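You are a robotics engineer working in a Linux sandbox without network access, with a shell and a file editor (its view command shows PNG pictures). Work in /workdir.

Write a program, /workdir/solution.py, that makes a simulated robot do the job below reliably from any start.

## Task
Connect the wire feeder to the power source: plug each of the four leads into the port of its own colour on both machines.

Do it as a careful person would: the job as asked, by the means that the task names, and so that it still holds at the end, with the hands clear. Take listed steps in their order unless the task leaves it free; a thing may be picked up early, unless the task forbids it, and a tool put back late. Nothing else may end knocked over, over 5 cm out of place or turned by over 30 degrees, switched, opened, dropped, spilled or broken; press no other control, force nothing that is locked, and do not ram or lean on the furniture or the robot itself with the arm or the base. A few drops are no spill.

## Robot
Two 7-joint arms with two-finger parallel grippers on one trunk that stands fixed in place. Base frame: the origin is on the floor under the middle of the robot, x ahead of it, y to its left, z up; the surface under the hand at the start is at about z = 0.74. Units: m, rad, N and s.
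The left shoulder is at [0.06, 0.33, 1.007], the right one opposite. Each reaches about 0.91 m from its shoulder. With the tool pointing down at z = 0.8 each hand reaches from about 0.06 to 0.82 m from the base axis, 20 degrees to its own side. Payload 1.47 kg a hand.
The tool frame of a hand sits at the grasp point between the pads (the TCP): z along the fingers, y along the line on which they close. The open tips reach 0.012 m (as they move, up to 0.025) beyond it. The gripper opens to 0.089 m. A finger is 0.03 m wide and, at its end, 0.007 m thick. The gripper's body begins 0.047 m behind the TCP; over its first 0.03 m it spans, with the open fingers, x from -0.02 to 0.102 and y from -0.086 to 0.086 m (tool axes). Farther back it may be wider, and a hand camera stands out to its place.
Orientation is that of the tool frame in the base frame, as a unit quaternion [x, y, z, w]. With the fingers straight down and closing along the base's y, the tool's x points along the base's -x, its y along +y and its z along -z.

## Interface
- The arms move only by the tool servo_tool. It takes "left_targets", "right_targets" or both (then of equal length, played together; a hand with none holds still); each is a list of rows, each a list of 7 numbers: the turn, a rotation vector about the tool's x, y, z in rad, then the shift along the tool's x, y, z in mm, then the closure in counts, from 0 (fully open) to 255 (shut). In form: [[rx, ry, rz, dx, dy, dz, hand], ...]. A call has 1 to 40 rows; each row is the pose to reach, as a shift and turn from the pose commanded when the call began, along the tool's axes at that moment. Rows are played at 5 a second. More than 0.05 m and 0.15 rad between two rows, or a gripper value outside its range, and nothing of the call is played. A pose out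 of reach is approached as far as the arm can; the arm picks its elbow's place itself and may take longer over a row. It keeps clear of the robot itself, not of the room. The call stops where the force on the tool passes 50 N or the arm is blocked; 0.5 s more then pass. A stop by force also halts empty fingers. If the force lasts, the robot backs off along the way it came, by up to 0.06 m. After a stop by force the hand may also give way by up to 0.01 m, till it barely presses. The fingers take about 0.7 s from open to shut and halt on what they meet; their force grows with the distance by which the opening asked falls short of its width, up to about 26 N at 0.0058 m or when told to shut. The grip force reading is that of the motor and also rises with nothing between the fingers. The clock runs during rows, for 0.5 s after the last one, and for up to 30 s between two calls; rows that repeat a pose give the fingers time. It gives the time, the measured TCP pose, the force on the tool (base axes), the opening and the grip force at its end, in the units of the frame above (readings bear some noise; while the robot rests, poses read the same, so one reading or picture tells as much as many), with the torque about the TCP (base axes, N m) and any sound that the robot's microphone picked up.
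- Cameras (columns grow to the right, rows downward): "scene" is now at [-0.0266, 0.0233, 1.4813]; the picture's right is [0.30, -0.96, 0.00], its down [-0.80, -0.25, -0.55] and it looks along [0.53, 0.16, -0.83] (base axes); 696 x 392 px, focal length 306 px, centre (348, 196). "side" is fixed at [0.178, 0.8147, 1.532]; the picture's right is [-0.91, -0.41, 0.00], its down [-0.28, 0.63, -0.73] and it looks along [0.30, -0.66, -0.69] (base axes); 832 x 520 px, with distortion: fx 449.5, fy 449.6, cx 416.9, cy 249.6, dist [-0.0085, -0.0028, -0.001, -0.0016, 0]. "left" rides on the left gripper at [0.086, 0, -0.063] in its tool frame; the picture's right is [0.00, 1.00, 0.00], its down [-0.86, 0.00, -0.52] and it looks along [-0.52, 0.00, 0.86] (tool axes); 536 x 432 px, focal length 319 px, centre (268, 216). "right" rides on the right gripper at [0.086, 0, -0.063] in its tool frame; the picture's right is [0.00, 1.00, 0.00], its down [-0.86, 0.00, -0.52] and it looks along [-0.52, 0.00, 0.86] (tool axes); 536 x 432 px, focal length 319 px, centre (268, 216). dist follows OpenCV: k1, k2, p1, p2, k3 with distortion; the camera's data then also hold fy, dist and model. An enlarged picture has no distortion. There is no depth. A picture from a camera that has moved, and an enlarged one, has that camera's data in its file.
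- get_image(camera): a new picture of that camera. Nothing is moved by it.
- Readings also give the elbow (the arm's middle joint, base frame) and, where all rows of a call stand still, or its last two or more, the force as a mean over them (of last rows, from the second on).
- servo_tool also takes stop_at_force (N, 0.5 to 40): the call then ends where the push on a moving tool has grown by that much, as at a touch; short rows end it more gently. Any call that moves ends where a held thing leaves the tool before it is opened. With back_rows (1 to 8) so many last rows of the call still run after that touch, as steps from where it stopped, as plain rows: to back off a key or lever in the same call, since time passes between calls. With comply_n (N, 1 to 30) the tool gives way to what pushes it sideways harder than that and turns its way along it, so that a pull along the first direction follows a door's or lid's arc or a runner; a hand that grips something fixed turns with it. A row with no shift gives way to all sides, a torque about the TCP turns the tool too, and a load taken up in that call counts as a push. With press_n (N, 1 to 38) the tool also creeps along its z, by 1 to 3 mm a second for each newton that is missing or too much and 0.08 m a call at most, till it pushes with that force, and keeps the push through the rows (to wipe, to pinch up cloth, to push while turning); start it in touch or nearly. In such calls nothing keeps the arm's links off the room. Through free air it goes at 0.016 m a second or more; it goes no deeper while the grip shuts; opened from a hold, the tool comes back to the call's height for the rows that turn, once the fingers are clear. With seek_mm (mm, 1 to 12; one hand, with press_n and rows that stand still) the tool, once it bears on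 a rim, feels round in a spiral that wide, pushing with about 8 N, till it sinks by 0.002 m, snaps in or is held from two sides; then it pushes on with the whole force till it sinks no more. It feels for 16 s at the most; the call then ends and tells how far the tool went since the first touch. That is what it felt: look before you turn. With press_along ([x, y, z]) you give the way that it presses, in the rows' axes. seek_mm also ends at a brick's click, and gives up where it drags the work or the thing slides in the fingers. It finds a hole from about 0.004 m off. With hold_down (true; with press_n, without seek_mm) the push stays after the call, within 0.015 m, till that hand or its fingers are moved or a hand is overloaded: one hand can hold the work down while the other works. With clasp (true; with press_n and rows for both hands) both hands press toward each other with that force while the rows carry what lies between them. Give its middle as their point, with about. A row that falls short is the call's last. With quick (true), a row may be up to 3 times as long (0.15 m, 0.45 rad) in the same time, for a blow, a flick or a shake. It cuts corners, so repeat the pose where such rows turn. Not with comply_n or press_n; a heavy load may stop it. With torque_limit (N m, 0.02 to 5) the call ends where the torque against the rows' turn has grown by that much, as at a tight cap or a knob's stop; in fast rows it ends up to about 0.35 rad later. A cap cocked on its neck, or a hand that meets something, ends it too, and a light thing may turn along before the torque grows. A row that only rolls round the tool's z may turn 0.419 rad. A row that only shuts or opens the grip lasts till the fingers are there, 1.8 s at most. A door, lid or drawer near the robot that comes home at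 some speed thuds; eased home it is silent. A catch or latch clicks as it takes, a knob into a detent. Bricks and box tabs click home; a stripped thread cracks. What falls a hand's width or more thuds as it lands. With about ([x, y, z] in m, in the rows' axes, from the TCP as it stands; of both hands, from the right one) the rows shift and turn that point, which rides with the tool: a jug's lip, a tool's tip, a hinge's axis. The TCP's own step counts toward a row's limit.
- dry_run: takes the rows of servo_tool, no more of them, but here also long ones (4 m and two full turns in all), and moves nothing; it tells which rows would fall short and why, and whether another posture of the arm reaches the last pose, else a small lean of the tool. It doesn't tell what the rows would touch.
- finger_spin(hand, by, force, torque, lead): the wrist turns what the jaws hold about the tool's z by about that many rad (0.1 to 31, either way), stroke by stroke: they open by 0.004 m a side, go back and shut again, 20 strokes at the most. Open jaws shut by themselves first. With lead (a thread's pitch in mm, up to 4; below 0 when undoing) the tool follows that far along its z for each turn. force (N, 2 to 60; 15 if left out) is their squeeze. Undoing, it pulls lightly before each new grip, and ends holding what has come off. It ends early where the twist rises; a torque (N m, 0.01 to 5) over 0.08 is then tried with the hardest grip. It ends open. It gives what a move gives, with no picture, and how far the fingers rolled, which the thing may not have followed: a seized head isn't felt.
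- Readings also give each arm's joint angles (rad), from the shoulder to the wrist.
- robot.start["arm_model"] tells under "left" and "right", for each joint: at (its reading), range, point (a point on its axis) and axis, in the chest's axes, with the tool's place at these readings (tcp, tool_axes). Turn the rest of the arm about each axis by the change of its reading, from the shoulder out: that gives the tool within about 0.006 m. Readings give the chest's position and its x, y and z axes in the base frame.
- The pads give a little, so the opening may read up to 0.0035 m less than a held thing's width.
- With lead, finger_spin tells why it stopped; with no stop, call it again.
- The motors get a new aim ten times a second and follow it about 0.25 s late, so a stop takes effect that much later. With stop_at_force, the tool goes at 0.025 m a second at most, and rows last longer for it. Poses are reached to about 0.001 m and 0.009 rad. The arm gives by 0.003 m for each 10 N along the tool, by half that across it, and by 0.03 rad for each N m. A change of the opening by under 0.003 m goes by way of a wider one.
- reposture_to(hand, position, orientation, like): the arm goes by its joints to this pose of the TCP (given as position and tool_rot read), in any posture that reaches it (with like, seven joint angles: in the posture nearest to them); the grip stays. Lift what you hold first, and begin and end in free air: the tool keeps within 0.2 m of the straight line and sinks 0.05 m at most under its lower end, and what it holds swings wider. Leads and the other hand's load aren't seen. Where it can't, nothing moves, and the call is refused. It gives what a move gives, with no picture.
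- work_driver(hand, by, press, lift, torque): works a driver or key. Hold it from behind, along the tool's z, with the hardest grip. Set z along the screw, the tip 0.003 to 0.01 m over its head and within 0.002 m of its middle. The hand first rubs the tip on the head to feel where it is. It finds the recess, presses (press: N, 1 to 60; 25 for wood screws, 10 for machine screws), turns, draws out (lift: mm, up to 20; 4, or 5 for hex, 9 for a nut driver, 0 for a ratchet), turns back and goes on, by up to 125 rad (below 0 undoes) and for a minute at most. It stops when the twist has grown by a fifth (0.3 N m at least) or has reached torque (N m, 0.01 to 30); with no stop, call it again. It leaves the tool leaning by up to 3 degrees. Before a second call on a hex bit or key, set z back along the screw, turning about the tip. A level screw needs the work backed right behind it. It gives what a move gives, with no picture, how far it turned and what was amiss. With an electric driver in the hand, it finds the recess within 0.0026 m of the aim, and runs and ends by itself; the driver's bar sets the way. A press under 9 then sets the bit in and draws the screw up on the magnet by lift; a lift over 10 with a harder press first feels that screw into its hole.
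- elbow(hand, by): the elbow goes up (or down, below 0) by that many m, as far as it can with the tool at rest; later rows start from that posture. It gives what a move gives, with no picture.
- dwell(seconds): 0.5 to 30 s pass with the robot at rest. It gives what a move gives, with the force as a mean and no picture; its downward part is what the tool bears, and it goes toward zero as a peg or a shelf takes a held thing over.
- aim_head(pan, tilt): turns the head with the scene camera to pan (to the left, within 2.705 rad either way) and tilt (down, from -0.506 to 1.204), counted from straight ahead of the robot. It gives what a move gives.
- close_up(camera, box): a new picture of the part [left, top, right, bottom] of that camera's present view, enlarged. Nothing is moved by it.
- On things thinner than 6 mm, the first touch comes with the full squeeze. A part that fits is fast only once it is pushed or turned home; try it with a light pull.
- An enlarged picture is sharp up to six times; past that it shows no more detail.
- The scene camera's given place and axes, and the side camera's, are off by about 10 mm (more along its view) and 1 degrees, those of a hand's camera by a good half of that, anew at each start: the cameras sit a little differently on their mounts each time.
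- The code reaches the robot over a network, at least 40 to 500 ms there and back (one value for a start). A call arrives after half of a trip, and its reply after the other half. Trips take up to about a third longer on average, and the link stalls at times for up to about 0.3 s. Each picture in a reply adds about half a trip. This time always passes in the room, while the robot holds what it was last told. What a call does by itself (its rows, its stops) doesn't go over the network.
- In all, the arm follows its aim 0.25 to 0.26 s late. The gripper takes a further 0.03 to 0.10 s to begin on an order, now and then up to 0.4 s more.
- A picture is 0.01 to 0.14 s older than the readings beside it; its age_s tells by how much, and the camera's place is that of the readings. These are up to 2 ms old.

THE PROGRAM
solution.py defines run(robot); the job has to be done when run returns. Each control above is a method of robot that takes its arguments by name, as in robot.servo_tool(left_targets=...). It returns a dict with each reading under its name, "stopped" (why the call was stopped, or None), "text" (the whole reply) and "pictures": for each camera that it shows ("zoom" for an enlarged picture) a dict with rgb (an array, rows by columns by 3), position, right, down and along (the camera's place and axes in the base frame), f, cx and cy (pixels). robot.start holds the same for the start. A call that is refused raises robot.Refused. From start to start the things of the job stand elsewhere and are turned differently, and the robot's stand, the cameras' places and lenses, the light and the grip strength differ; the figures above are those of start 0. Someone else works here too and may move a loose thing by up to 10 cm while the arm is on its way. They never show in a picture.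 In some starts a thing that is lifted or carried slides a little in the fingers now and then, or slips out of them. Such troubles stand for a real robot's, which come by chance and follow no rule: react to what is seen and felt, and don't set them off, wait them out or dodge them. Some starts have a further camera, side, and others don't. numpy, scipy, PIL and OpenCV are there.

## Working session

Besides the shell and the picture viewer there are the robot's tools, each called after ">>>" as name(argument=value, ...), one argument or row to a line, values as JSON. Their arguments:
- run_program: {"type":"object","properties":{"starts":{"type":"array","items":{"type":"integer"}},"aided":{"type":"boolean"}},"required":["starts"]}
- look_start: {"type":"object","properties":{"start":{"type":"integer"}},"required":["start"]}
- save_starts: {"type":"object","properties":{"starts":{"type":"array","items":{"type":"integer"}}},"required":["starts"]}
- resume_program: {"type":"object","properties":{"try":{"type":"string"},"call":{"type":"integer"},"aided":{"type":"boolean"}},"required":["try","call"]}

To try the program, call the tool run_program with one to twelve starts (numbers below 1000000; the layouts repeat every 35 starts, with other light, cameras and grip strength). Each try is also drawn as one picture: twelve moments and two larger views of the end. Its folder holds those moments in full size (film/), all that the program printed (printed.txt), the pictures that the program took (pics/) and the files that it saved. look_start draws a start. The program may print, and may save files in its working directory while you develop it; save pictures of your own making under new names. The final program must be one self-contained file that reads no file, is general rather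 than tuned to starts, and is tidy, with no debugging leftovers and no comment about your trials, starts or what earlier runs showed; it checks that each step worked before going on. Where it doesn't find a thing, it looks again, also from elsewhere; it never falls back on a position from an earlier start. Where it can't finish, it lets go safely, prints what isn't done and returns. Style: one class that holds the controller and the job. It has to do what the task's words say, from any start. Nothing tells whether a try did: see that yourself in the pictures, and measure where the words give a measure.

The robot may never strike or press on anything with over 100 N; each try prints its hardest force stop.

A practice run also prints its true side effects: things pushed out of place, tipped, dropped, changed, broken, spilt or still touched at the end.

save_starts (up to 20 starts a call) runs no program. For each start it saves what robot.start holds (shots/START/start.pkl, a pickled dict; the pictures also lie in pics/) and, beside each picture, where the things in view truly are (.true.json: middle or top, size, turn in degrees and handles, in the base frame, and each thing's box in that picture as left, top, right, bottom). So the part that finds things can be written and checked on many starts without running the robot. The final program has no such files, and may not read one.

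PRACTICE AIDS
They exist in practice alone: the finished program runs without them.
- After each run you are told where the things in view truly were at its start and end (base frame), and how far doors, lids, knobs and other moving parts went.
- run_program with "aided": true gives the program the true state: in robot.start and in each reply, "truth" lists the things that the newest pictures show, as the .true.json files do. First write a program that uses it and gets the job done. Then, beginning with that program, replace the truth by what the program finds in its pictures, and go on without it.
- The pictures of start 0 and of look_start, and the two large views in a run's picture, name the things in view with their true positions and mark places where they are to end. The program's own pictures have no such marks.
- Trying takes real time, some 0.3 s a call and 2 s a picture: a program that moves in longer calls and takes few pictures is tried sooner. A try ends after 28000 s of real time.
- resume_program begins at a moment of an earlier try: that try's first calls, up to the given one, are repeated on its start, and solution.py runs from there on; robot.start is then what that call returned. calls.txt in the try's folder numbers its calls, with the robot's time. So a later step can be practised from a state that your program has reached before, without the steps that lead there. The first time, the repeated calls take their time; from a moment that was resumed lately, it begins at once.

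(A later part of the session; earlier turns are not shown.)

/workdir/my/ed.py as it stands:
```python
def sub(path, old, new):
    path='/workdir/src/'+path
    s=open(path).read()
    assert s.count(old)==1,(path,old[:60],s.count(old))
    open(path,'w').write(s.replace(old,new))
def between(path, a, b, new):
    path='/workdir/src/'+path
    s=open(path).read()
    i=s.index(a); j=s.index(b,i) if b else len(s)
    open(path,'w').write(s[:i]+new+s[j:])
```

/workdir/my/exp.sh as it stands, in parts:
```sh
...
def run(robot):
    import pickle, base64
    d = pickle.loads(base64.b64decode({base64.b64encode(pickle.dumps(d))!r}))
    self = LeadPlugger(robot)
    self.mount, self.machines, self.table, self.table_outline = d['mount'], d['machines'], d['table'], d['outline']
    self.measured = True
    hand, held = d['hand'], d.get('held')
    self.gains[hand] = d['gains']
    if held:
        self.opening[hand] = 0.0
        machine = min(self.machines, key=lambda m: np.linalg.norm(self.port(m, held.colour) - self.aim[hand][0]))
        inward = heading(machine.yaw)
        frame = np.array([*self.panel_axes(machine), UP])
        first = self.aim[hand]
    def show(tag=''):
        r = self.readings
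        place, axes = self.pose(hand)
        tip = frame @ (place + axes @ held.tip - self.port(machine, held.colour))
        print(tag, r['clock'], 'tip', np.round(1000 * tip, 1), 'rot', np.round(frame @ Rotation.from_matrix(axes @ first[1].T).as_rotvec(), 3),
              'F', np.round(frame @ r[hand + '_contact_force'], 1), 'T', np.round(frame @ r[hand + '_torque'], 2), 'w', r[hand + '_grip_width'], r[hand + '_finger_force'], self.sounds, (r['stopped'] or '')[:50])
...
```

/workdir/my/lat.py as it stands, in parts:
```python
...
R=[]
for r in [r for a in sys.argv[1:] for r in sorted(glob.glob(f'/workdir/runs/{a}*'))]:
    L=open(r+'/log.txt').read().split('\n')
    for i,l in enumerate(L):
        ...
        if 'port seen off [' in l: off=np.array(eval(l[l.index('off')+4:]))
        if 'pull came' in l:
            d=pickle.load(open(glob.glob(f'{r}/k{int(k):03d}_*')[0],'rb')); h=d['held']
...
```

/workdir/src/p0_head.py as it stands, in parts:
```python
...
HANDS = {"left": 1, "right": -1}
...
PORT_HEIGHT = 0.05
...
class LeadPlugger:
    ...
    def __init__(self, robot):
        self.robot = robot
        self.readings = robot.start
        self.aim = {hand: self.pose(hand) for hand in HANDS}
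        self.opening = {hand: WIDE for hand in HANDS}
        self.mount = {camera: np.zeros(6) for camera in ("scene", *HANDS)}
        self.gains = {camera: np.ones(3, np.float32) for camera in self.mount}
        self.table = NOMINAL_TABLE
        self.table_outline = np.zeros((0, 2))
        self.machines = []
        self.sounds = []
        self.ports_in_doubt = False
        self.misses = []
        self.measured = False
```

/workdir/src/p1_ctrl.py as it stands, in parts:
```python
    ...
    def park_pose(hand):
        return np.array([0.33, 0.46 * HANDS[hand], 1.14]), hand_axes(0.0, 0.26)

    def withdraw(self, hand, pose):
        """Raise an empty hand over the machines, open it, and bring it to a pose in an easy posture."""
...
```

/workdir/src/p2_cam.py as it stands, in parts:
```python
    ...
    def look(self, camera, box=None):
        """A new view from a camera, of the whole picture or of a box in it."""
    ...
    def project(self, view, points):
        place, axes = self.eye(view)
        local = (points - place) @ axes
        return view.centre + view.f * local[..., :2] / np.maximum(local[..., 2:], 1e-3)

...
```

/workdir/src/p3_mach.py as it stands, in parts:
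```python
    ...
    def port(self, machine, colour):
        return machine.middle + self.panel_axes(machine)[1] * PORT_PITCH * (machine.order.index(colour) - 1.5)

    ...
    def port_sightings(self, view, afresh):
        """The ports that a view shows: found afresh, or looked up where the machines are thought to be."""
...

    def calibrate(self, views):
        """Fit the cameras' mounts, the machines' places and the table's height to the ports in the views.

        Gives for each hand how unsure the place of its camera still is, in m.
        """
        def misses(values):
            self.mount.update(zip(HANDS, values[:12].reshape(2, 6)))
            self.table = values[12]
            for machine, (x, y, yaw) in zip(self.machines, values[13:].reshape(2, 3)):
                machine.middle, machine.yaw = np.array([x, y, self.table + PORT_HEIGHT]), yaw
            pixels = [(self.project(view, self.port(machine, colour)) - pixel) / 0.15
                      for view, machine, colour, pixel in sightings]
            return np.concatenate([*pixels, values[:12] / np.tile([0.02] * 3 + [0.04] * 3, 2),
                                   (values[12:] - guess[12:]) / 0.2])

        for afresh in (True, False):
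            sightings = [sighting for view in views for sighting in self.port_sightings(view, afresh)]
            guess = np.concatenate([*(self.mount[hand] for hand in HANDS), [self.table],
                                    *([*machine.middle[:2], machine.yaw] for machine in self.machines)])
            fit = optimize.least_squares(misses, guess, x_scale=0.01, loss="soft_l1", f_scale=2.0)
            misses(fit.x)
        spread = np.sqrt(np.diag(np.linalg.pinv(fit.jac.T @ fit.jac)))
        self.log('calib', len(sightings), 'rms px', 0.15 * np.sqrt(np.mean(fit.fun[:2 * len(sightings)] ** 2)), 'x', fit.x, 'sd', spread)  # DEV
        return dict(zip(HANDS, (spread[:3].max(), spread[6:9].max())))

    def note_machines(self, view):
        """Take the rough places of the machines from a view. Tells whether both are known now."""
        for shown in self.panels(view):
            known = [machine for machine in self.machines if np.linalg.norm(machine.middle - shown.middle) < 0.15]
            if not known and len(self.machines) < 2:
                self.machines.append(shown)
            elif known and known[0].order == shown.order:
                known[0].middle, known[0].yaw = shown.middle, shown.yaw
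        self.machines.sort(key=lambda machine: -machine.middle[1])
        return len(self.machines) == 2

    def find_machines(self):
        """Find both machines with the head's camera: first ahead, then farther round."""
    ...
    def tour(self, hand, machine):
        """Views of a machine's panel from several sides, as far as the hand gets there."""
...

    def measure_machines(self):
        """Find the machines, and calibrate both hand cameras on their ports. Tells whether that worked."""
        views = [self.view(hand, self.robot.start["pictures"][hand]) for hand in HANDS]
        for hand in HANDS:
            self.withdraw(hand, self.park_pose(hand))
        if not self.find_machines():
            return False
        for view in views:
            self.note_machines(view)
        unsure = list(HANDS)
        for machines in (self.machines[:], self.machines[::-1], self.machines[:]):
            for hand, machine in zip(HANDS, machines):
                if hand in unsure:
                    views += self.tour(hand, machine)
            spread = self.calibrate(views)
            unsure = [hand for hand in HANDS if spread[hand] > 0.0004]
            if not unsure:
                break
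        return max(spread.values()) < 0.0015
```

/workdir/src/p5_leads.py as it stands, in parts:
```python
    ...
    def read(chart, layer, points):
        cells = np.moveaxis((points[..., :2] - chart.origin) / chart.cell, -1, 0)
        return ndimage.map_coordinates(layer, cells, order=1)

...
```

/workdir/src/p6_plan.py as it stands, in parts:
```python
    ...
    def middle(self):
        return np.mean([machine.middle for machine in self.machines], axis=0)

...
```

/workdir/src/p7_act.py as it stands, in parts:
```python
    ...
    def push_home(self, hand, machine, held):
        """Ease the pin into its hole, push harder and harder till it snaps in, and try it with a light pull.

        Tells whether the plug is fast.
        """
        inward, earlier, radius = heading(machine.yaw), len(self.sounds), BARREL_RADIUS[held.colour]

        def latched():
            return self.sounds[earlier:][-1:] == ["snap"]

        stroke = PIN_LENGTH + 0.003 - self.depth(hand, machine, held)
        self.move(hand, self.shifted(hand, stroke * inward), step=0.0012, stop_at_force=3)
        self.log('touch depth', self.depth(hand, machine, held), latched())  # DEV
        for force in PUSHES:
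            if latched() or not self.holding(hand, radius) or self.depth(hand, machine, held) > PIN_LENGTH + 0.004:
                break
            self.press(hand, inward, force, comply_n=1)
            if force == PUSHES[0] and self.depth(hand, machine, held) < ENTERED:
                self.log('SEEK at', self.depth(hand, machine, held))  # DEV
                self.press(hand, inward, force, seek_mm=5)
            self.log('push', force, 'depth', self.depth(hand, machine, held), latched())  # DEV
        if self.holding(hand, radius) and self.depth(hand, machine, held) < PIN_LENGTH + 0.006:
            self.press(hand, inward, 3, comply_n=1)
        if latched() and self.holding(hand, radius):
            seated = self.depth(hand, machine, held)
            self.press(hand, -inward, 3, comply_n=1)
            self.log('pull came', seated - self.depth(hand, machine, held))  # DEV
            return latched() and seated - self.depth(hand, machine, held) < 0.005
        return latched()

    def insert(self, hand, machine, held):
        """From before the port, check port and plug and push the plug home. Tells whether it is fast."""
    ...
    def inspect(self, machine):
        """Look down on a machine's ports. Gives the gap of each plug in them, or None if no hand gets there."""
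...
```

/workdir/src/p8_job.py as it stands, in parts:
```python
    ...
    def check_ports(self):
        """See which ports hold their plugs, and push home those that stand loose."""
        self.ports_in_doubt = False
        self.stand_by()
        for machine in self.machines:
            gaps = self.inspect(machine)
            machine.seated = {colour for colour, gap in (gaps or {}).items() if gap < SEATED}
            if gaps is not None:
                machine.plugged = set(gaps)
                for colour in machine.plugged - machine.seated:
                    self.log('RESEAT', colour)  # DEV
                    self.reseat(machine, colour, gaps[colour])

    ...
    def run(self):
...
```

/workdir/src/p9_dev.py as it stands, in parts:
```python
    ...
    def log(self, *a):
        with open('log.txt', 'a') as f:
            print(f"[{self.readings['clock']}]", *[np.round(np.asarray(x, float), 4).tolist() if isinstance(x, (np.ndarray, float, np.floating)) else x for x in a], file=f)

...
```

>>> run_program(
  starts=[31,33,34,44,37,48,49,36],
)

```text
start 31: the program ran to its end; ended at 710 s after 352 calls; force stops 0; side effects: none; picture: runs/020_start31/film.png
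truly, at the start (base frame, m): blue water hose middle [0.413, 0.122, 0.745]; blue plug middle [0.41, 0.421, 0.747], turned -2.0 degrees; blue plug middle [0.492, -0.165, 0.748], turned -150.0 degrees; yellow gas hose middle [0.453, 0.055, 0.743]; yellow plug middle [0.507, 0.353, 0.747], turned -9.0 degrees; yellow plug middle [0.416, -0.245, 0.747], turned 179.0 degrees; black power cable middle [0.484, -0.049, 0.744]; black plug middle [0.535, 0.249, 0.749], turned -10.0 degrees; black plug middle [0.429, -0.346, 0.749], turned 170.0 degrees; red return hose middle [0.601, 0.022, 0.744]; red plug middle [0.608, 0.324, 0.747], turned -2.0 degrees; red plug middle [0.59, -0.28, 0.747], turned 178.0 degrees
truly, at the end (base frame, m): blue water hose middle [0.535, 0.018, 0.767]; blue plug middle [0.655, 0.21, 0.79], turned -75.0 degrees; blue plug middle [0.668, -0.174, 0.79], turned -87.0 degrees; yellow gas hose middle [0.521, 0.01, 0.764]; yellow plug middle [0.686, 0.086, 0.79], turned -76.0 degrees; yellow plug middle [0.661, -0.047, 0.79], turned -86.0 degrees; black power cable middle [0.526, 0.064, 0.762]; black plug middle [0.638, 0.271, 0.789], turned -74.0 degrees; black plug middle [0.665, -0.11, 0.79], turned -87.0 degrees; red return hose middle [0.548, -0.056, 0.761]; red plug middle [0.671, 0.148, 0.79], turned -75.0 degrees; red plug middle [0.671, -0.238, 0.79], turned -87.0 degrees
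truly, parts that move: white sample box lid flap turns from 90 (shut) to 0 (open) degrees: 0 at the start, 0 to 0 on the way, 0 at the end; white sample box lid turns from 90 (shut) to 0 (open) degrees: 0 at the start, 0 to 0 on the way, 0 at the end; white sample box right lid wing turns from 90 (shut) to 0 (open) degrees: 0 at the start, 0 to 0 on the way, 0 at the end
Done: all four leads are seated in both machines.
setbacks [{'red': 1}, {'black': 1, 'blue': 1}]

start 33: the program ran to its end; ended at 926 s after 455 calls; force stops 0; side effects: none; picture: runs/020_start33/film.png
truly, at the start (base frame, m): blue water hose middle [0.429, -0.041, 0.744]; blue plug middle [0.414, 0.261, 0.747], turned 3.0 degrees; blue plug middle [0.445, -0.342, 0.747], turned -177.0 degrees; yellow gas hose middle [0.558, 0.1, 0.743]; yellow plug middle [0.533, 0.401, 0.747], turned 5.0 degrees; yellow plug middle [0.58, -0.201, 0.747], turned -175.0 degrees; black power cable middle [0.617, -0.049, 0.744]; black plug middle [0.638, 0.253, 0.749], turned -4.0 degrees; black plug middle [0.591, -0.349, 0.749], turned 176.0 degrees; red return hose middle [0.666, -0.006, 0.744]; red plug middle [0.676, 0.295, 0.747], turned -2.0 degrees; red plug middle [0.651, -0.308, 0.747], turned 178.0 degrees
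truly, at the end (base frame, m): blue water hose middle [0.568, 0.047, 0.772]; blue plug middle [0.715, 0.216, 0.79], turned -90.0 degrees; blue plug middle [0.684, -0.151, 0.79], turned -93.0 degrees; yellow gas hose middle [0.551, 0.058, 0.765]; yellow plug middle [0.716, 0.088, 0.79], turned -91.0 degrees; yellow plug middle [0.688, -0.023, 0.79], turned -92.0 degrees; black power cable middle [0.573, 0.105, 0.763]; black plug middle [0.715, 0.28, 0.79], turned -89.0 degrees; black plug middle [0.686, -0.087, 0.79], turned -93.0 degrees; red return hose middle [0.567, -0.025, 0.764]; red plug middle [0.715, 0.152, 0.79], turned 91.0 degrees; red plug middle [0.682, -0.215, 0.79], turned 87.0 degrees
truly, parts that move: white sample box lid flap turns from 90 (shut) to 0 (open) degrees: 0 at the start, 0 to 0 on the way, 0 at the end; white sample box right lid wing turns from 90 (shut) to 0 (open) degrees: 0 at the start, 0 to 0 on the way, 0 at the end; white sample box lid turns from 90 (shut) to 0 (open) degrees: 0 at the start, 0 to 0 on the way, 0 at the end; white sample box left lid wing turns from 90 (shut) to 0 (open) degrees: 0 at the start, 0 to 0 on the way, 0 at the end
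Done: all four leads are seated in both machines.
setbacks [{'red': 2, 'black': 1}, {'red': 2, 'yellow': 2}]

start 34: the program ran to its end; ended at 607 s after 358 calls; force stops 0; side effects: none; picture: runs/020_start34/film.png
truly, at the start (base frame, m): blue water hose middle [0.278, -0.061, 0.744]; blue plug middle [0.228, 0.237, 0.747], turned 10.0 degrees; blue plug middle [0.329, -0.359, 0.747], turned -170.0 degrees; yellow gas hose middle [0.37, 0.115, 0.743]; yellow plug middle [0.381, 0.417, 0.747], turned -2.0 degrees; yellow plug middle [0.357, -0.186, 0.747], turned 178.0 degrees; black power cable middle [0.385, -0.05, 0.746]; black plug middle [0.41, 0.252, 0.749], turned -6.0 degrees; black plug middle [0.372, -0.352, 0.749], turned 178.0 degrees; red return hose middle [0.505, -0.067, 0.744]; red plug middle [0.464, 0.232, 0.747], turned 7.0 degrees; red plug middle [0.541, -0.367, 0.747], turned -173.0 degrees; wire feeder middle [0.664, -0.107, 0.835], turned -88.0 degrees
truly, at the end (base frame, m): blue water hose middle [0.384, 0.038, 0.771]; blue plug middle [0.51, 0.225, 0.79], turned -79.0 degrees; blue plug middle [0.522, -0.144, 0.79], turned -88.0 degrees; yellow gas hose middle [0.375, 0.056, 0.765]; yellow plug middle [0.534, 0.1, 0.79], turned -80.0 degrees; yellow plug middle [0.518, -0.016, 0.79], turned -88.0 degrees; black power cable middle [0.381, 0.096, 0.763]; black plug middle [0.498, 0.288, 0.79], turned -79.0 degrees; black plug middle [0.52, -0.08, 0.79], turned -89.0 degrees; red return hose middle [0.392, -0.035, 0.764]; red plug middle [0.522, 0.162, 0.79], turned 101.0 degrees; red plug middle [0.524, -0.208, 0.79], turned 92.0 degrees; white sample box lid flap middle [0.417, -0.649, 0.741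], turned to 0.0 degrees (shut 90.0, open 0.0)
truly, parts that move: white sample box lid flap turns from 90 (shut) to 0 (open) degrees: 0 at the start, 0 to 0 on the way, 0 at the end; white sample box right lid wing turns from 90 (shut) to 0 (open) degrees: 0 at the start, 0 to 0 on the way, 0 at the end; white sample box lid turns from 90 (shut) to 0 (open) degrees: 0 at the start, 0 to 0 on the way, 0 at the end
Done: all four leads are seated in both machines.
setbacks [{'red': 1}, {'red': 1, 'yellow': 1}]

start 44: the program ran to its end; ended at 601 s after 346 calls; force stops 0; side effects: none; picture: runs/020_start44/film.png
truly, at the start (base frame, m): blue water hose middle [0.43, 0.016, 0.744]; blue plug middle [0.424, 0.318, 0.747], turned 1.0 degrees; blue plug middle [0.437, -0.286, 0.747], turned -179.0 degrees; yellow gas hose middle [0.345, 0.081, 0.743]; yellow plug middle [0.378, 0.381, 0.747], turned -4.0 degrees; yellow plug middle [0.283, -0.212, 0.747], turned 170.0 degrees; black power cable middle [0.333, 0.002, 0.746]; black plug middle [0.273, 0.295, 0.749], turned 7.0 degrees; black plug middle [0.372, -0.295, 0.749], turned -179.0 degrees; red return hose middle [0.515, 0.168, 0.744]; red plug middle [0.564, 0.466, 0.747], turned -10.0 degrees; red plug middle [0.46, -0.129, 0.747], turned 170.0 degrees; wire feeder middle [0.652, -0.063, 0.835], turned -97.0 degrees
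truly, at the end (base frame, m): blue water hose middle [0.399, 0.129, 0.763]; blue plug middle [0.543, 0.303, 0.79], turned -90.0 degrees; blue plug middle [0.506, -0.078, 0.79], turned -97.0 degrees; yellow gas hose middle [0.382, 0.144, 0.764]; yellow plug middle [0.543, 0.175, 0.79], turned -91.0 degrees; yellow plug middle [0.521, 0.049, 0.79], turned -96.0 degrees; black power cable middle [0.402, 0.188, 0.769]; black plug middle [0.544, 0.367, 0.79], turned -89.0 degrees; black plug middle [0.514, -0.014, 0.79], turned -97.0 degrees; red return hose middle [0.398, 0.062, 0.761]; red plug middle [0.543, 0.239, 0.79], turned -90.0 degrees; red plug middle [0.499, -0.141, 0.79], turned -97.0 degrees; white sample box lid flap middle [0.417, -0.6, 0.741], turned to 0.0 degrees (shut 90.0, open 0.0)
truly, parts that move: white sample box lid flap turns from 90 (shut) to 0 (open) degrees: 0 at the start, 0 to 0 on the way, 0 at the end; white sample box lid turns from 90 (shut) to 0 (open) degrees: 0 at the start, 0 to 0 on the way, 0 at the end; white sample box right lid wing turns from 90 (shut) to 0 (open) degrees: 0 at the start, 0 to 0 on the way, 0 at the end
Done: all four leads are seated in both machines.
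setbacks [{'red': 1}, {'red': 1, 'blue': 1}]

start 37: the program ran to its end; ended at 641 s after 364 calls; force stops 0; side effects: none; picture: runs/020_start37/film.png
truly, at the start (base frame, m): blue water hose middle [0.44, -0.055, 0.744]; blue plug middle [0.412, 0.246, 0.747], turned 5.0 degrees; blue plug middle [0.469, -0.356, 0.747], turned -175.0 degrees; yellow gas hose middle [0.535, 0.108, 0.745]; yellow plug middle [0.566, 0.407, 0.747], turned -10.0 degrees; yellow plug middle [0.567, -0.191, 0.748], turned -163.0 degrees; black power cable middle [0.55, -0.027, 0.744]; black plug middle [0.574, 0.275, 0.749], turned -1.0 degrees; black plug middle [0.507, -0.326, 0.749], turned 172.0 degrees; red return hose middle [0.608, 0.083, 0.744]; red plug middle [0.609, 0.386, 0.747], turned 4.0 degrees; red plug middle [0.599, -0.219, 0.747], turned 179.0 degrees
truly, at the end (base frame, m): blue water hose middle [0.511, 0.021, 0.768]; blue plug middle [0.654, 0.208, 0.79], turned -80.0 degrees; blue plug middle [0.629, -0.173, 0.79], turned -94.0 degrees; yellow gas hose middle [0.516, 0.057, 0.764]; yellow plug middle [0.676, 0.082, 0.79], turned -81.0 degrees; yellow plug middle [0.637, -0.045, 0.79], turned -93.0 degrees; black power cable middle [0.51, 0.08, 0.763]; black plug middle [0.642, 0.27, 0.789], turned -79.0 degrees; black plug middle [0.632, -0.109, 0.79], turned -94.0 degrees; red return hose middle [0.515, -0.044, 0.765]; red plug middle [0.665, 0.145, 0.79], turned 100.0 degrees; red plug middle [0.624, -0.237, 0.79], turned 86.0 degrees
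truly, parts that move: white sample box lid flap turns from 90 (shut) to 0 (open) degrees: 0 at the start, 0 to 0 on the way, 0 at the end; white sample box left lid wing turns from 90 (shut) to 0 (open) degrees: 0 at the start, 0 to 0 on the way, 0 at the end; white sample box lid turns from 90 (shut) to 0 (open) degrees: 0 at the start, 0 to 0 on the way, 0 at the end
Done: all four leads are seated in both machines.
setbacks [{'red': 1, 'black': 1}, {'red': 1, 'yellow': 1}]

start 48: the program ran to its end; ended at 609 s after 352 calls; force stops 0; side effects: none; picture: runs/020_start48/film.png
truly, at the start (base frame, m): blue water hose middle [0.266, 0.005, 0.744]; blue plug middle [0.298, 0.305, 0.747], turned -6.0 degrees; blue plug middle [0.233, -0.295, 0.747], turned 174.0 degrees; yellow gas hose middle [0.397, 0.139, 0.745]; yellow plug middle [0.4, 0.44, 0.747], turned -5.0 degrees; yellow plug middle [0.456, -0.154, 0.748], turned -153.0 degrees; black power cable middle [0.394, 0.023, 0.746]; black plug middle [0.405, 0.325, 0.749], turned -1.0 degrees; black plug middle [0.365, -0.277, 0.749], turned 173.0 degrees; red return hose middle [0.475, 0.097, 0.744]; red plug middle [0.452, 0.398, 0.747], turned 4.0 degrees; red plug middle [0.493, -0.204, 0.747], turned -176.0 degrees
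truly, at the end (base frame, m): blue water hose middle [0.391, 0.083, 0.768]; blue plug middle [0.533, 0.254, 0.79], turned -72.0 degrees; blue plug middle [0.524, -0.097, 0.79], turned -98.0 degrees; yellow gas hose middle [0.407, 0.103, 0.766]; yellow plug middle [0.572, 0.133, 0.79], turned -73.0 degrees; yellow plug middle [0.541, 0.029, 0.79], turned -97.0 degrees; black power cable middle [0.388, 0.136, 0.763]; black plug middle [0.514, 0.315, 0.79], turned -72.0 degrees; black plug middle [0.533, -0.034, 0.79], turned -98.0 degrees; red return hose middle [0.403, 0.012, 0.761]; red plug middle [0.553, 0.194, 0.79], turned -73.0 degrees; red plug middle [0.515, -0.161, 0.79], turned -97.0 degrees; white sample box lid flap middle [0.417, -0.6, 0.741], turned to 0.0 degrees (shut 90.0, open 0.0)
truly, parts that move: white sample box lid flap turns from 90 (shut) to 0 (open) degrees: 0 at the start, 0 to 0 on the way, 0 at the end
Done: all four leads are seated in both machines.
setbacks [{}, {'red': 1, 'yellow': 1}]

start 49: the program ran to its end; ended at 588 s after 341 calls; force stops 0; side effects: none; picture: runs/020_start49/film.png
truly, at the start (base frame, m): blue water hose middle [0.288, 0.122, 0.744]; blue plug middle [0.292, 0.424, 0.747], turned -1.0 degrees; blue plug middle [0.284, -0.18, 0.747], turned 179.0 degrees; yellow gas hose middle [0.386, 0.136, 0.743]; yellow plug middle [0.421, 0.436, 0.747], turned -7.0 degrees; yellow plug middle [0.349, -0.164, 0.747], turned 173.0 degrees; black power cable middle [0.489, 0.127, 0.748]; black plug middle [0.489, 0.43, 0.75], turned -179.0 degrees; black plug middle [0.484, -0.175, 0.75], turned -3.0 degrees; red return hose middle [0.534, 0.029, 0.744]; red plug middle [0.469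, 0.32, 0.747], turned 5.0 degrees; red plug middle [0.595, -0.266, 0.747], turned -170.0 degrees; power source middle [0.72, 0.252, 0.855], turned -81.0 degrees
truly, at the end (base frame, m): blue water hose middle [0.439, 0.08, 0.771]; blue plug middle [0.574, 0.261, 0.79], turned -81.0 degrees; blue plug middle [0.576, -0.1, 0.79], turned -91.0 degrees; yellow gas hose middle [0.433, 0.097, 0.765]; yellow plug middle [0.593, 0.135, 0.79], turned -82.0 degrees; yellow plug middle [0.578, 0.028, 0.79], turned -91.0 degrees; black power cable middle [0.456, 0.116, 0.766]; black plug middle [0.563, 0.324, 0.789], turned 99.0 degrees; black plug middle [0.577, -0.036, 0.79], turned 89.0 degrees; red return hose middle [0.445, 0.013, 0.765]; red plug middle [0.583, 0.198, 0.789], turned 100.0 degrees; red plug middle [0.575, -0.164, 0.79], turned 88.0 degrees; white sample box lid flap middle [0.417, -0.6, 0.741], turned to 0.0 degrees (shut 90.0, open 0.0)
truly, parts that move: white sample box lid flap turns from 90 (shut) to 0 (open) degrees: 0 at the start, 0 to 0 on the way, 0 at the end; white sample box right lid wing turns from 90 (shut) to 0 (open) degrees: 0 at the start, 0 to 0 on the way, 0 at the end
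Done: all four leads are seated in both machines.
setbacks [{'red': 1}, {'red': 1, 'black': 1}]

start 36: the program ran to its end; ended at 797 s after 399 calls; force stops 0; side effects: none; picture: runs/020_start36/film.png
truly, at the start (base frame, m): blue water hose middle [0.436, 0.025, 0.745]; blue plug middle [0.406, 0.326, 0.747], turned 5.0 degrees; blue plug middle [0.473, -0.275, 0.747], turned -173.0 degrees; yellow gas hose middle [0.397, -0.007, 0.743]; yellow plug middle [0.457, 0.289, 0.747], turned -9.0 degrees; yellow plug middle [0.333, -0.303, 0.747], turned 168.0 degrees; black power cable middle [0.515, 0.146, 0.744]; black plug middle [0.506, 0.448, 0.749], turned 1.0 degrees; black plug middle [0.52, -0.156, 0.749], turned -179.0 degrees; red return hose middle [0.595, 0.126, 0.744]; red plug middle [0.617, 0.427, 0.747], turned -5.0 degrees; red plug middle [0.568, -0.175, 0.747], turned 175.0 degrees
truly, at the end (base frame, m): blue water hose middle [0.527, 0.076, 0.764]; blue plug middle [0.666, 0.265, 0.79], turned -80.0 degrees; blue plug middle [0.649, -0.107, 0.79], turned -89.0 degrees; yellow gas hose middle [0.515, 0.094, 0.765]; yellow plug middle [0.688, 0.14, 0.79], turned -81.0 degrees; yellow plug middle [0.645, 0.021, 0.79], turned -89.0 degrees; black power cable middle [0.526, 0.141, 0.762]; black plug middle [0.657, 0.329, 0.79], turned -80.0 degrees; black plug middle [0.648, -0.043, 0.79], turned -89.0 degrees; red return hose middle [0.538, 0.026, 0.764]; red plug middle [0.678, 0.203, 0.79], turned -81.0 degrees; red plug middle [0.65, -0.171, 0.79], turned -89.0 degrees
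truly, parts that move: white sample box lid flap turns from 90 (shut) to 0 (open) degrees: 0 at the start, 0 to 0 on the way, 0 at the end; white sample box left lid wing turns from 90 (shut) to 0 (open) degrees: 0 at the start, 0 to 0 on the way, 0 at the end
Done: all four leads are seated in both machines.
setbacks [{'red': 1, 'blue': 1}, {'red': 1, 'black': 1, 'blue': 1}]
```

```bash
cd /workdir; python3 my/ev.py 020 -q | cut -c1-260; python3 my/lat.py 020; cat > my/fo.py <<'EOF'
"""fo.py prefix: forces seen at the end of calls outside of pushes, and unusual stops"""
import sys,re,glob,numpy as np
for r in sorted(glob.glob('/workdir/runs/'+sys.argv[1]+'*')):
    L=open(r+'/log.txt').read().split('\n'); push=False
    for i,l in enumerate(L):
        if 'touch depth' in l: push=True
        if 'pull came' in l or '===' in l: push=False
        m=re.search(r'err (\S+) (\S+) F (\[[^\]]*\])',l)
        if m and not push:
            F=np.linalg.norm(eval(m.group(3)))
            if F>4.5 or (float(m.group(1))>8 and 'stopped' not in l and 'w 0.0887' not in l and float(m.group(1))>12) or ('heard' in l and 'snap' not in l): print(r[-8:],re.sub(r'q \[[^\]]*\]','',l)[:200])
EOF
python3 my/fo.py 020 | head -40
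```

```text
020_start31
   [549.8] k31 deliver right blue SEEK at 0.0011(k34) => IN
   pushes [18, 18, 14, 18, 14, 18, 22, 18] ports 8 gap -1.2 0.7 clear 0.51 col 0.91 []
020_start33
   [641.1] k36 deliver right yellow hold(k39 [-0.0, 0.63] 0.52) => not in
   pushes [18, 18, 18, 18, 18, 18, 18, 18] ports 8 gap -0.7 0.3 clear 0.51 col 1.0 []
020_start34
   pushes [18, 18, 18, 22, 18, 18, 18, 18] ports 8 gap -0.9 -0.3 clear 0.51 col 0.89 []
020_start36
   [440.4] k25 deliver right blue OUT[467.1] => not in
   [535.7] k32 deliver left blue OUT[558.2] => not in
   pushes [18, 18, 18, 18, 18, 14, 18, 14] ports 8 gap -0.7 1.1 clear 0.54 col 0.77 []
020_start37
   [253.7] k13 deliver right yellow hold(k16 [1.8, 0.8] 0.59) => IN
   pushes [18, 18, 14, 18, 18, 18, 18, 18] ports 8 gap -0.5 1.2 clear 0.52 col 0.8 []
020_start44
   pushes [18, 18, 18, 22, 18, 18, 18, 18] ports 8 gap -0.8 0.6 clear 0.5 col 0.95 []
020_start48
   [212.2] k13 deliver left yellow SEEK at 0.0005(k16) => IN
   [525.8] k35 deliver right blue SEEK at 0.0005(k38) => IN
   pushes [18, 22, 18, 18, 18, 18, 18, 18] ports 8 gap -0.6 1.1 clear 0.5 col 0.8 []
020_start49
   [341.6] k23 deliver left yellow SEEK at 0.0008(k26) => IN
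   pushes [18, 18, 18, 18, 18, 18, 18, 18] ports 8 gap -0.9 -0.4 clear 0.49 col 0.85 []
64 tool offset in/left/up mean [ 0.1   0.16 -0.34] sd [0.53 0.34 0.65] max [1.9 0.9 2.5]
across [0.15 0.16] 0.34
tip [0.09 0.16] 0.34
tip+port [0.09 0.   0.16] 0.34
up [ 4.69  0.17 -0.22] 0.6
_start37 [413.3]    . r [0.5563, -0.1301, 0.7695] err 2.2 0.007 F [0.2, -0.8, 6.1] w 0.0234 
_start37 [414.8]    . r [0.556, -0.1311, 0.7682] err 2.7 0.008 F [-0.7, 0.2, 5.3] w 0.0234 
_start37 [416.3]    . r [0.5563, -0.1312, 0.7684] err 2.9 0.008 F [0.4, 0.8, 6.3] w 0.015 
_start48 [299.8]    . r [0.3647, -0.1542, 0.8072] err 4.1 0.009 F [8.2, 2.0, 0.0] w 0.0046 
_start48 [300.6]    . r [0.3646, -0.1542, 0.8072] err 4.0 0.009 F [8.4, 2.2, -0.7] w 0.0046 
_start49 [272.4]    . l [0.47, 0.3184, 0.7844] err 3.6 0.008 F [2.2, 1.1, 4.4] w 0.0238 
```

View /workdir/runs/020_start33/film.png

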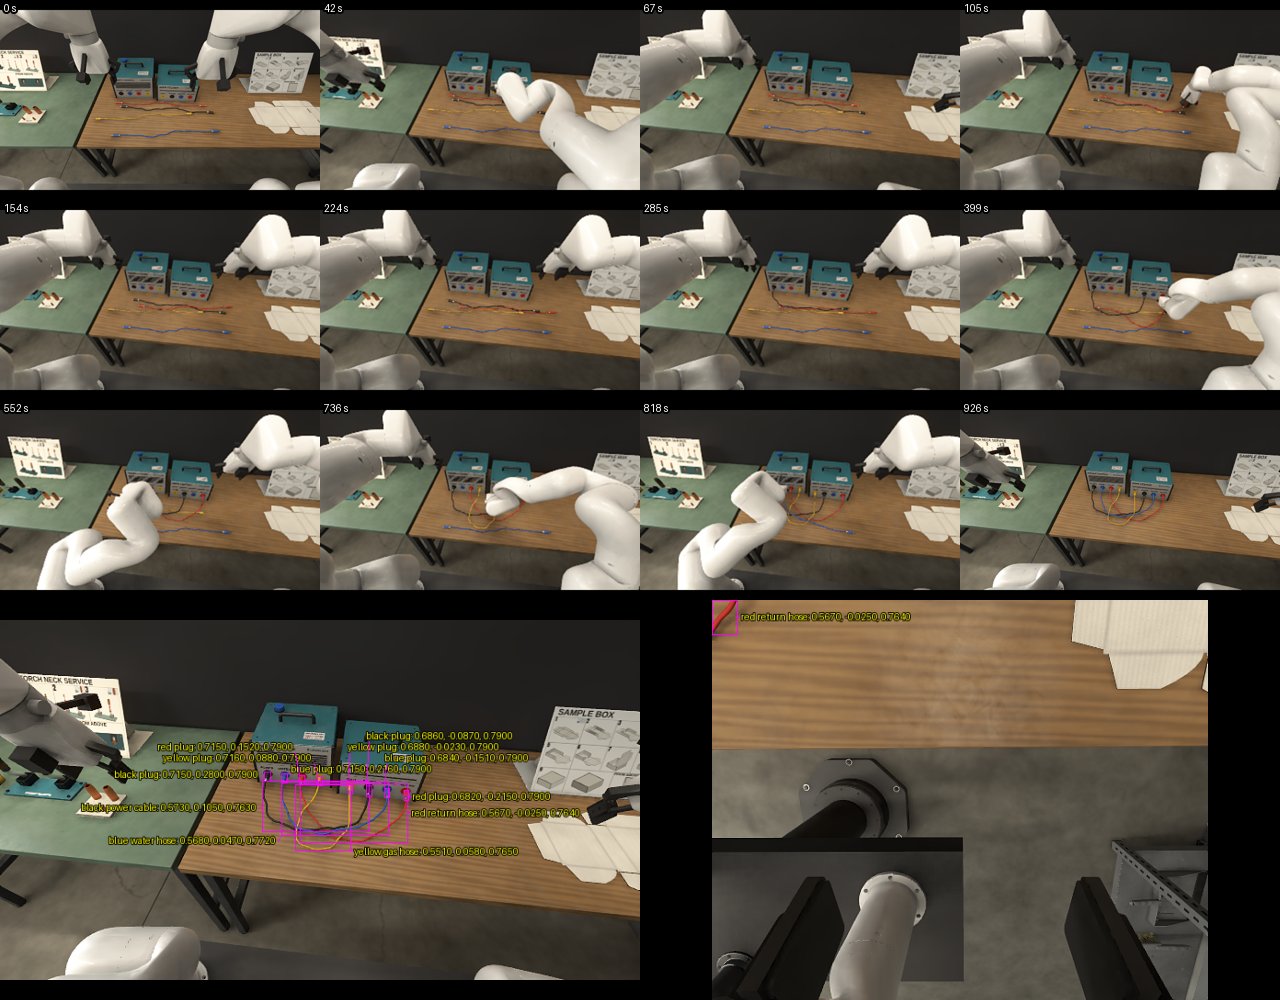

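```bash
cd /workdir && rm -rf src_bak2 && cp -r src src_bak2 && python3 - <<'EOF'
import sys; sys.path.insert(0,'my')
from ed import *
between('p3_mach.py','    def calibrate(','    def note_machines','''    def calibrate(self, views):
        """Fit the cameras' mounts, the table's height and the machines' places to the ports in the views.

        Gives these values in a row, and how unsure each of them still is.
        """
        def misses(values):
            self.mount.update(zip(HANDS, values[:12].reshape(2, 6)))
            self.table = values[12]
            for machine, (x, y, yaw) in zip(self.machines, values[13:].reshape(2, 3)):
                machine.middle, machine.yaw = np.array([x, y, self.table + PORT_HEIGHT]), yaw
            pixels = [(self.project(view, self.port(machine, colour)) - pixel) / 0.15
                      for view, machine, colour, pixel in sightings]
            return np.concatenate([*pixels, (values[:13] - self.fixtures[0]) / self.fixtures[1],
                                   (values[13:] - guess[13:]) / 0.2])

        for afresh in (True, False):
            sightings = [sighting for view in views for sighting in self.port_sightings(view, afresh)]
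            guess = np.concatenate([*(self.mount[hand] for hand in HANDS), [self.table],
                                    *([*machine.middle[:2], machine.yaw] for machine in self.machines)])
            fit = optimize.least_squares(misses, guess, x_scale=0.01, loss="soft_l1", f_scale=2.0)
            misses(fit.x)
        spread = np.sqrt(np.diag(np.linalg.pinv(fit.jac.T @ fit.jac)))
        self.log('calib', len(sightings), 'rms px', 0.15 * np.sqrt(np.mean(fit.fun[:2 * len(sightings)] ** 2)), 'x', fit.x, 'sd', spread)  # DEV
        return fit.x, spread

''')
between('p3_mach.py','    def measure_machines(',None,'''    def measure_machines(self):
        """Find the machines, and calibrate both hand cameras on their ports. Tells whether that worked."""
        views = [self.look(hand) for hand in HANDS]
        for hand in HANDS:
            self.withdraw(hand, self.park_pose(hand))
        if not self.find_machines():
            return False
        for view in views:
            self.note_machines(view)
        doubts = dict.fromkeys(HANDS, np.inf)
        for machines in (self.machines[:], self.machines[::-1], self.machines[:]):
            for hand, machine in zip(HANDS, machines):
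                if doubts[hand] > 0.0004:
                    views += self.tour(hand, machine)
            values, spread = self.calibrate(views)
            places = np.hstack([spread[:12].reshape(2, 6)[:, :3], spread[13:].reshape(2, 3)[:, :2]])
            doubts = dict(zip(HANDS, places.max(1)))
            if places.max() < 0.0004:
                break
        if places.max() < 0.0015:
            self.fixtures = values[:13], spread[:13]
        return places.max() < 0.0015

''')
sub('p0_head.py','''        self.table_outline = np.zeros((0, 2))
''','''        self.table_outline = np.zeros((0, 2))
        # What is known of both hand cameras' mounts and of the table's height, and how unsure that is.
        self.fixtures = np.append(np.zeros(12), self.table), np.append(np.repeat([0.02, 0.04] * 2, 3), 0.2)
''')
sub('p8_job.py','''        """See which ports hold their plugs, and push home those that stand loose."""''','''        """See which ports hold their plugs, and push home those that stand loose.

        Where a plug seems gone, its machine may have moved: it is measured anew and looked at again.
        """''')
sub('p8_job.py','''            gaps = self.inspect(machine)
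''','''            gaps = self.inspect(machine)
            if gaps is not None and machine.plugged - set(gaps) and self.measure_machines():
                gaps = self.inspect(machine)
''')
EOF
sed -i 's/    self.measured = True/    self.measured = True; self.fixtures = np.concatenate([self.mount["left"], self.mount["right"], [self.table]]), np.append(np.repeat([0.0002, 0.0006] * 2, 3), 0.0002)/' my/exp.sh
tail -8 runs/020_start49/calls.txt; ls runs/020_start49 | tail -5; grep calib runs/020_start49/log.txt
cat > my/x.py <<'EOF'
true = [(m.middle.copy(), m.yaw) for m in self.machines]
self.machines[0].middle = self.machines[0].middle + (-0.03, 0.04, 0)
self.machines[0].yaw += 0.1
self.run()
for m, t in zip(self.machines, true): print(1000 * (m.middle - t[0]), m.yaw - t[1], m.plugged)
EOF
my/exp.sh 020_start49 $(ls runs/020_start49 | grep port | tail -1 | cut -c2-4) my/x.py
```

```text
334 576.3 s close_up
335 577.8 s servo_tool
336 579.2 s reposture_to
337 580.5 s servo_tool
338 582.0 s reposture_to
339 583.2 s servo_tool
340 585.6 s reposture_to
341 587.6 s servo_tool
k046_port.pkl
log.txt
pics
printed.txt
solution.py
[48.1] calib 59 rms px 0.1785 x [-0.0032, 0.0032, 0.0015, -0.0036, 0.0052, -0.0034, 0.0036, -0.004, -0.0054, -0.0025, 0.0001, -0.0033, 0.7403, 0.592, 0.2317, 0.1524, 0.5893, -0.0683, -0.0224] sd [0.0002, 0.0002, 0.0001, 0.0005, 0.0004, 0.0004, 0.0002, 0.0002, 0.0002, 0.0004, 0.0003, 0.0004, 0.0001, 0.0001, 0.0001, 0.0007, 0.0001, 0.0001, 0.0006]
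```

>>> resume_program(
  try="020_start49",
  call=341,
)

```text
start 49: the program crashed; ended at 609 s after 20 calls; force stops 0; side effects: none; picture: runs/021_start49/film.png
truly, at the start (base frame, m): blue water hose middle [0.288, 0.122, 0.744]; blue plug middle [0.292, 0.424, 0.747], turned -1.0 degrees; blue plug middle [0.284, -0.18, 0.747], turned 179.0 degrees; yellow gas hose middle [0.386, 0.136, 0.743]; yellow plug middle [0.421, 0.436, 0.747], turned -7.0 degrees; yellow plug middle [0.349, -0.164, 0.747], turned 173.0 degrees; black power cable middle [0.489, 0.127, 0.748]; black plug middle [0.489, 0.43, 0.75], turned -179.0 degrees; black plug middle [0.484, -0.175, 0.75], turned -3.0 degrees; red return hose middle [0.534, 0.029, 0.744]; red plug middle [0.469, 0.32, 0.747], turned 5.0 degrees; red plug middle [0.595, -0.266, 0.747], turned -170.0 degrees; power source middle [0.72, 0.252, 0.855], turned -81.0 degrees
truly, at the end (base frame, m): blue water hose middle [0.439, 0.08, 0.771]; blue plug middle [0.574, 0.261, 0.79], turned -81.0 degrees; blue plug middle [0.576, -0.1, 0.79], turned -91.0 degrees; yellow gas hose middle [0.433, 0.097, 0.765]; yellow plug middle [0.593, 0.135, 0.79], turned -82.0 degrees; yellow plug middle [0.578, 0.028, 0.79], turned -91.0 degrees; black power cable middle [0.456, 0.116, 0.766]; black plug middle [0.563, 0.324, 0.789], turned 99.0 degrees; black plug middle [0.577, -0.036, 0.79], turned 89.0 degrees; red return hose middle [0.445, 0.013, 0.765]; red plug middle [0.583, 0.198, 0.789], turned 100.0 degrees; red plug middle [0.575, -0.164, 0.79], turned 88.0 degrees; white sample box lid flap middle [0.417, -0.6, 0.741], turned to 0.0 degrees (shut 90.0, open 0.0)
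truly, parts that move: white sample box lid flap turns from 90 (shut) to 0 (open) degrees: 0 at the start, 0 to 0 on the way, 0 at the end; white sample box right lid wing turns from 90 (shut) to 0 (open) degrees: 0 at the start, 0 to 0 on the way, 0 at the end
Traceback (most recent call last):
  File "solution.py", line 1490, in run
    self.run()
    ~~~~~~~~^^
  File "solution.py", line 1405, in run
    self.work()
    ~~~~~~~~~^^
  File "solution.py", line 1391, in work
    self.check_ports()
    ~~~~~~~~~~~~~~~~^^
  File "solution.py", line 1354, in check_ports
    if gaps is not None and machine.plugged - set(gaps) and self.measure_machines():
                                                            ~~~~~~~~~~~~~~~~~~~~~^^
  File "solution.py", line 505, in measure_machines
    if not self.find_machines():
           ~~~~~~~~~~~~~~~~~~^^
  File "solution.py", line 471, in find_machines
    height, width = self.robot.start["pictures"]["scene"]["rgb"].shape[:2]
                    ~~~~~~~~~~~~~~~~~~~~~~~~~~~~^^^^^^^^^
KeyError: 'scene'
```

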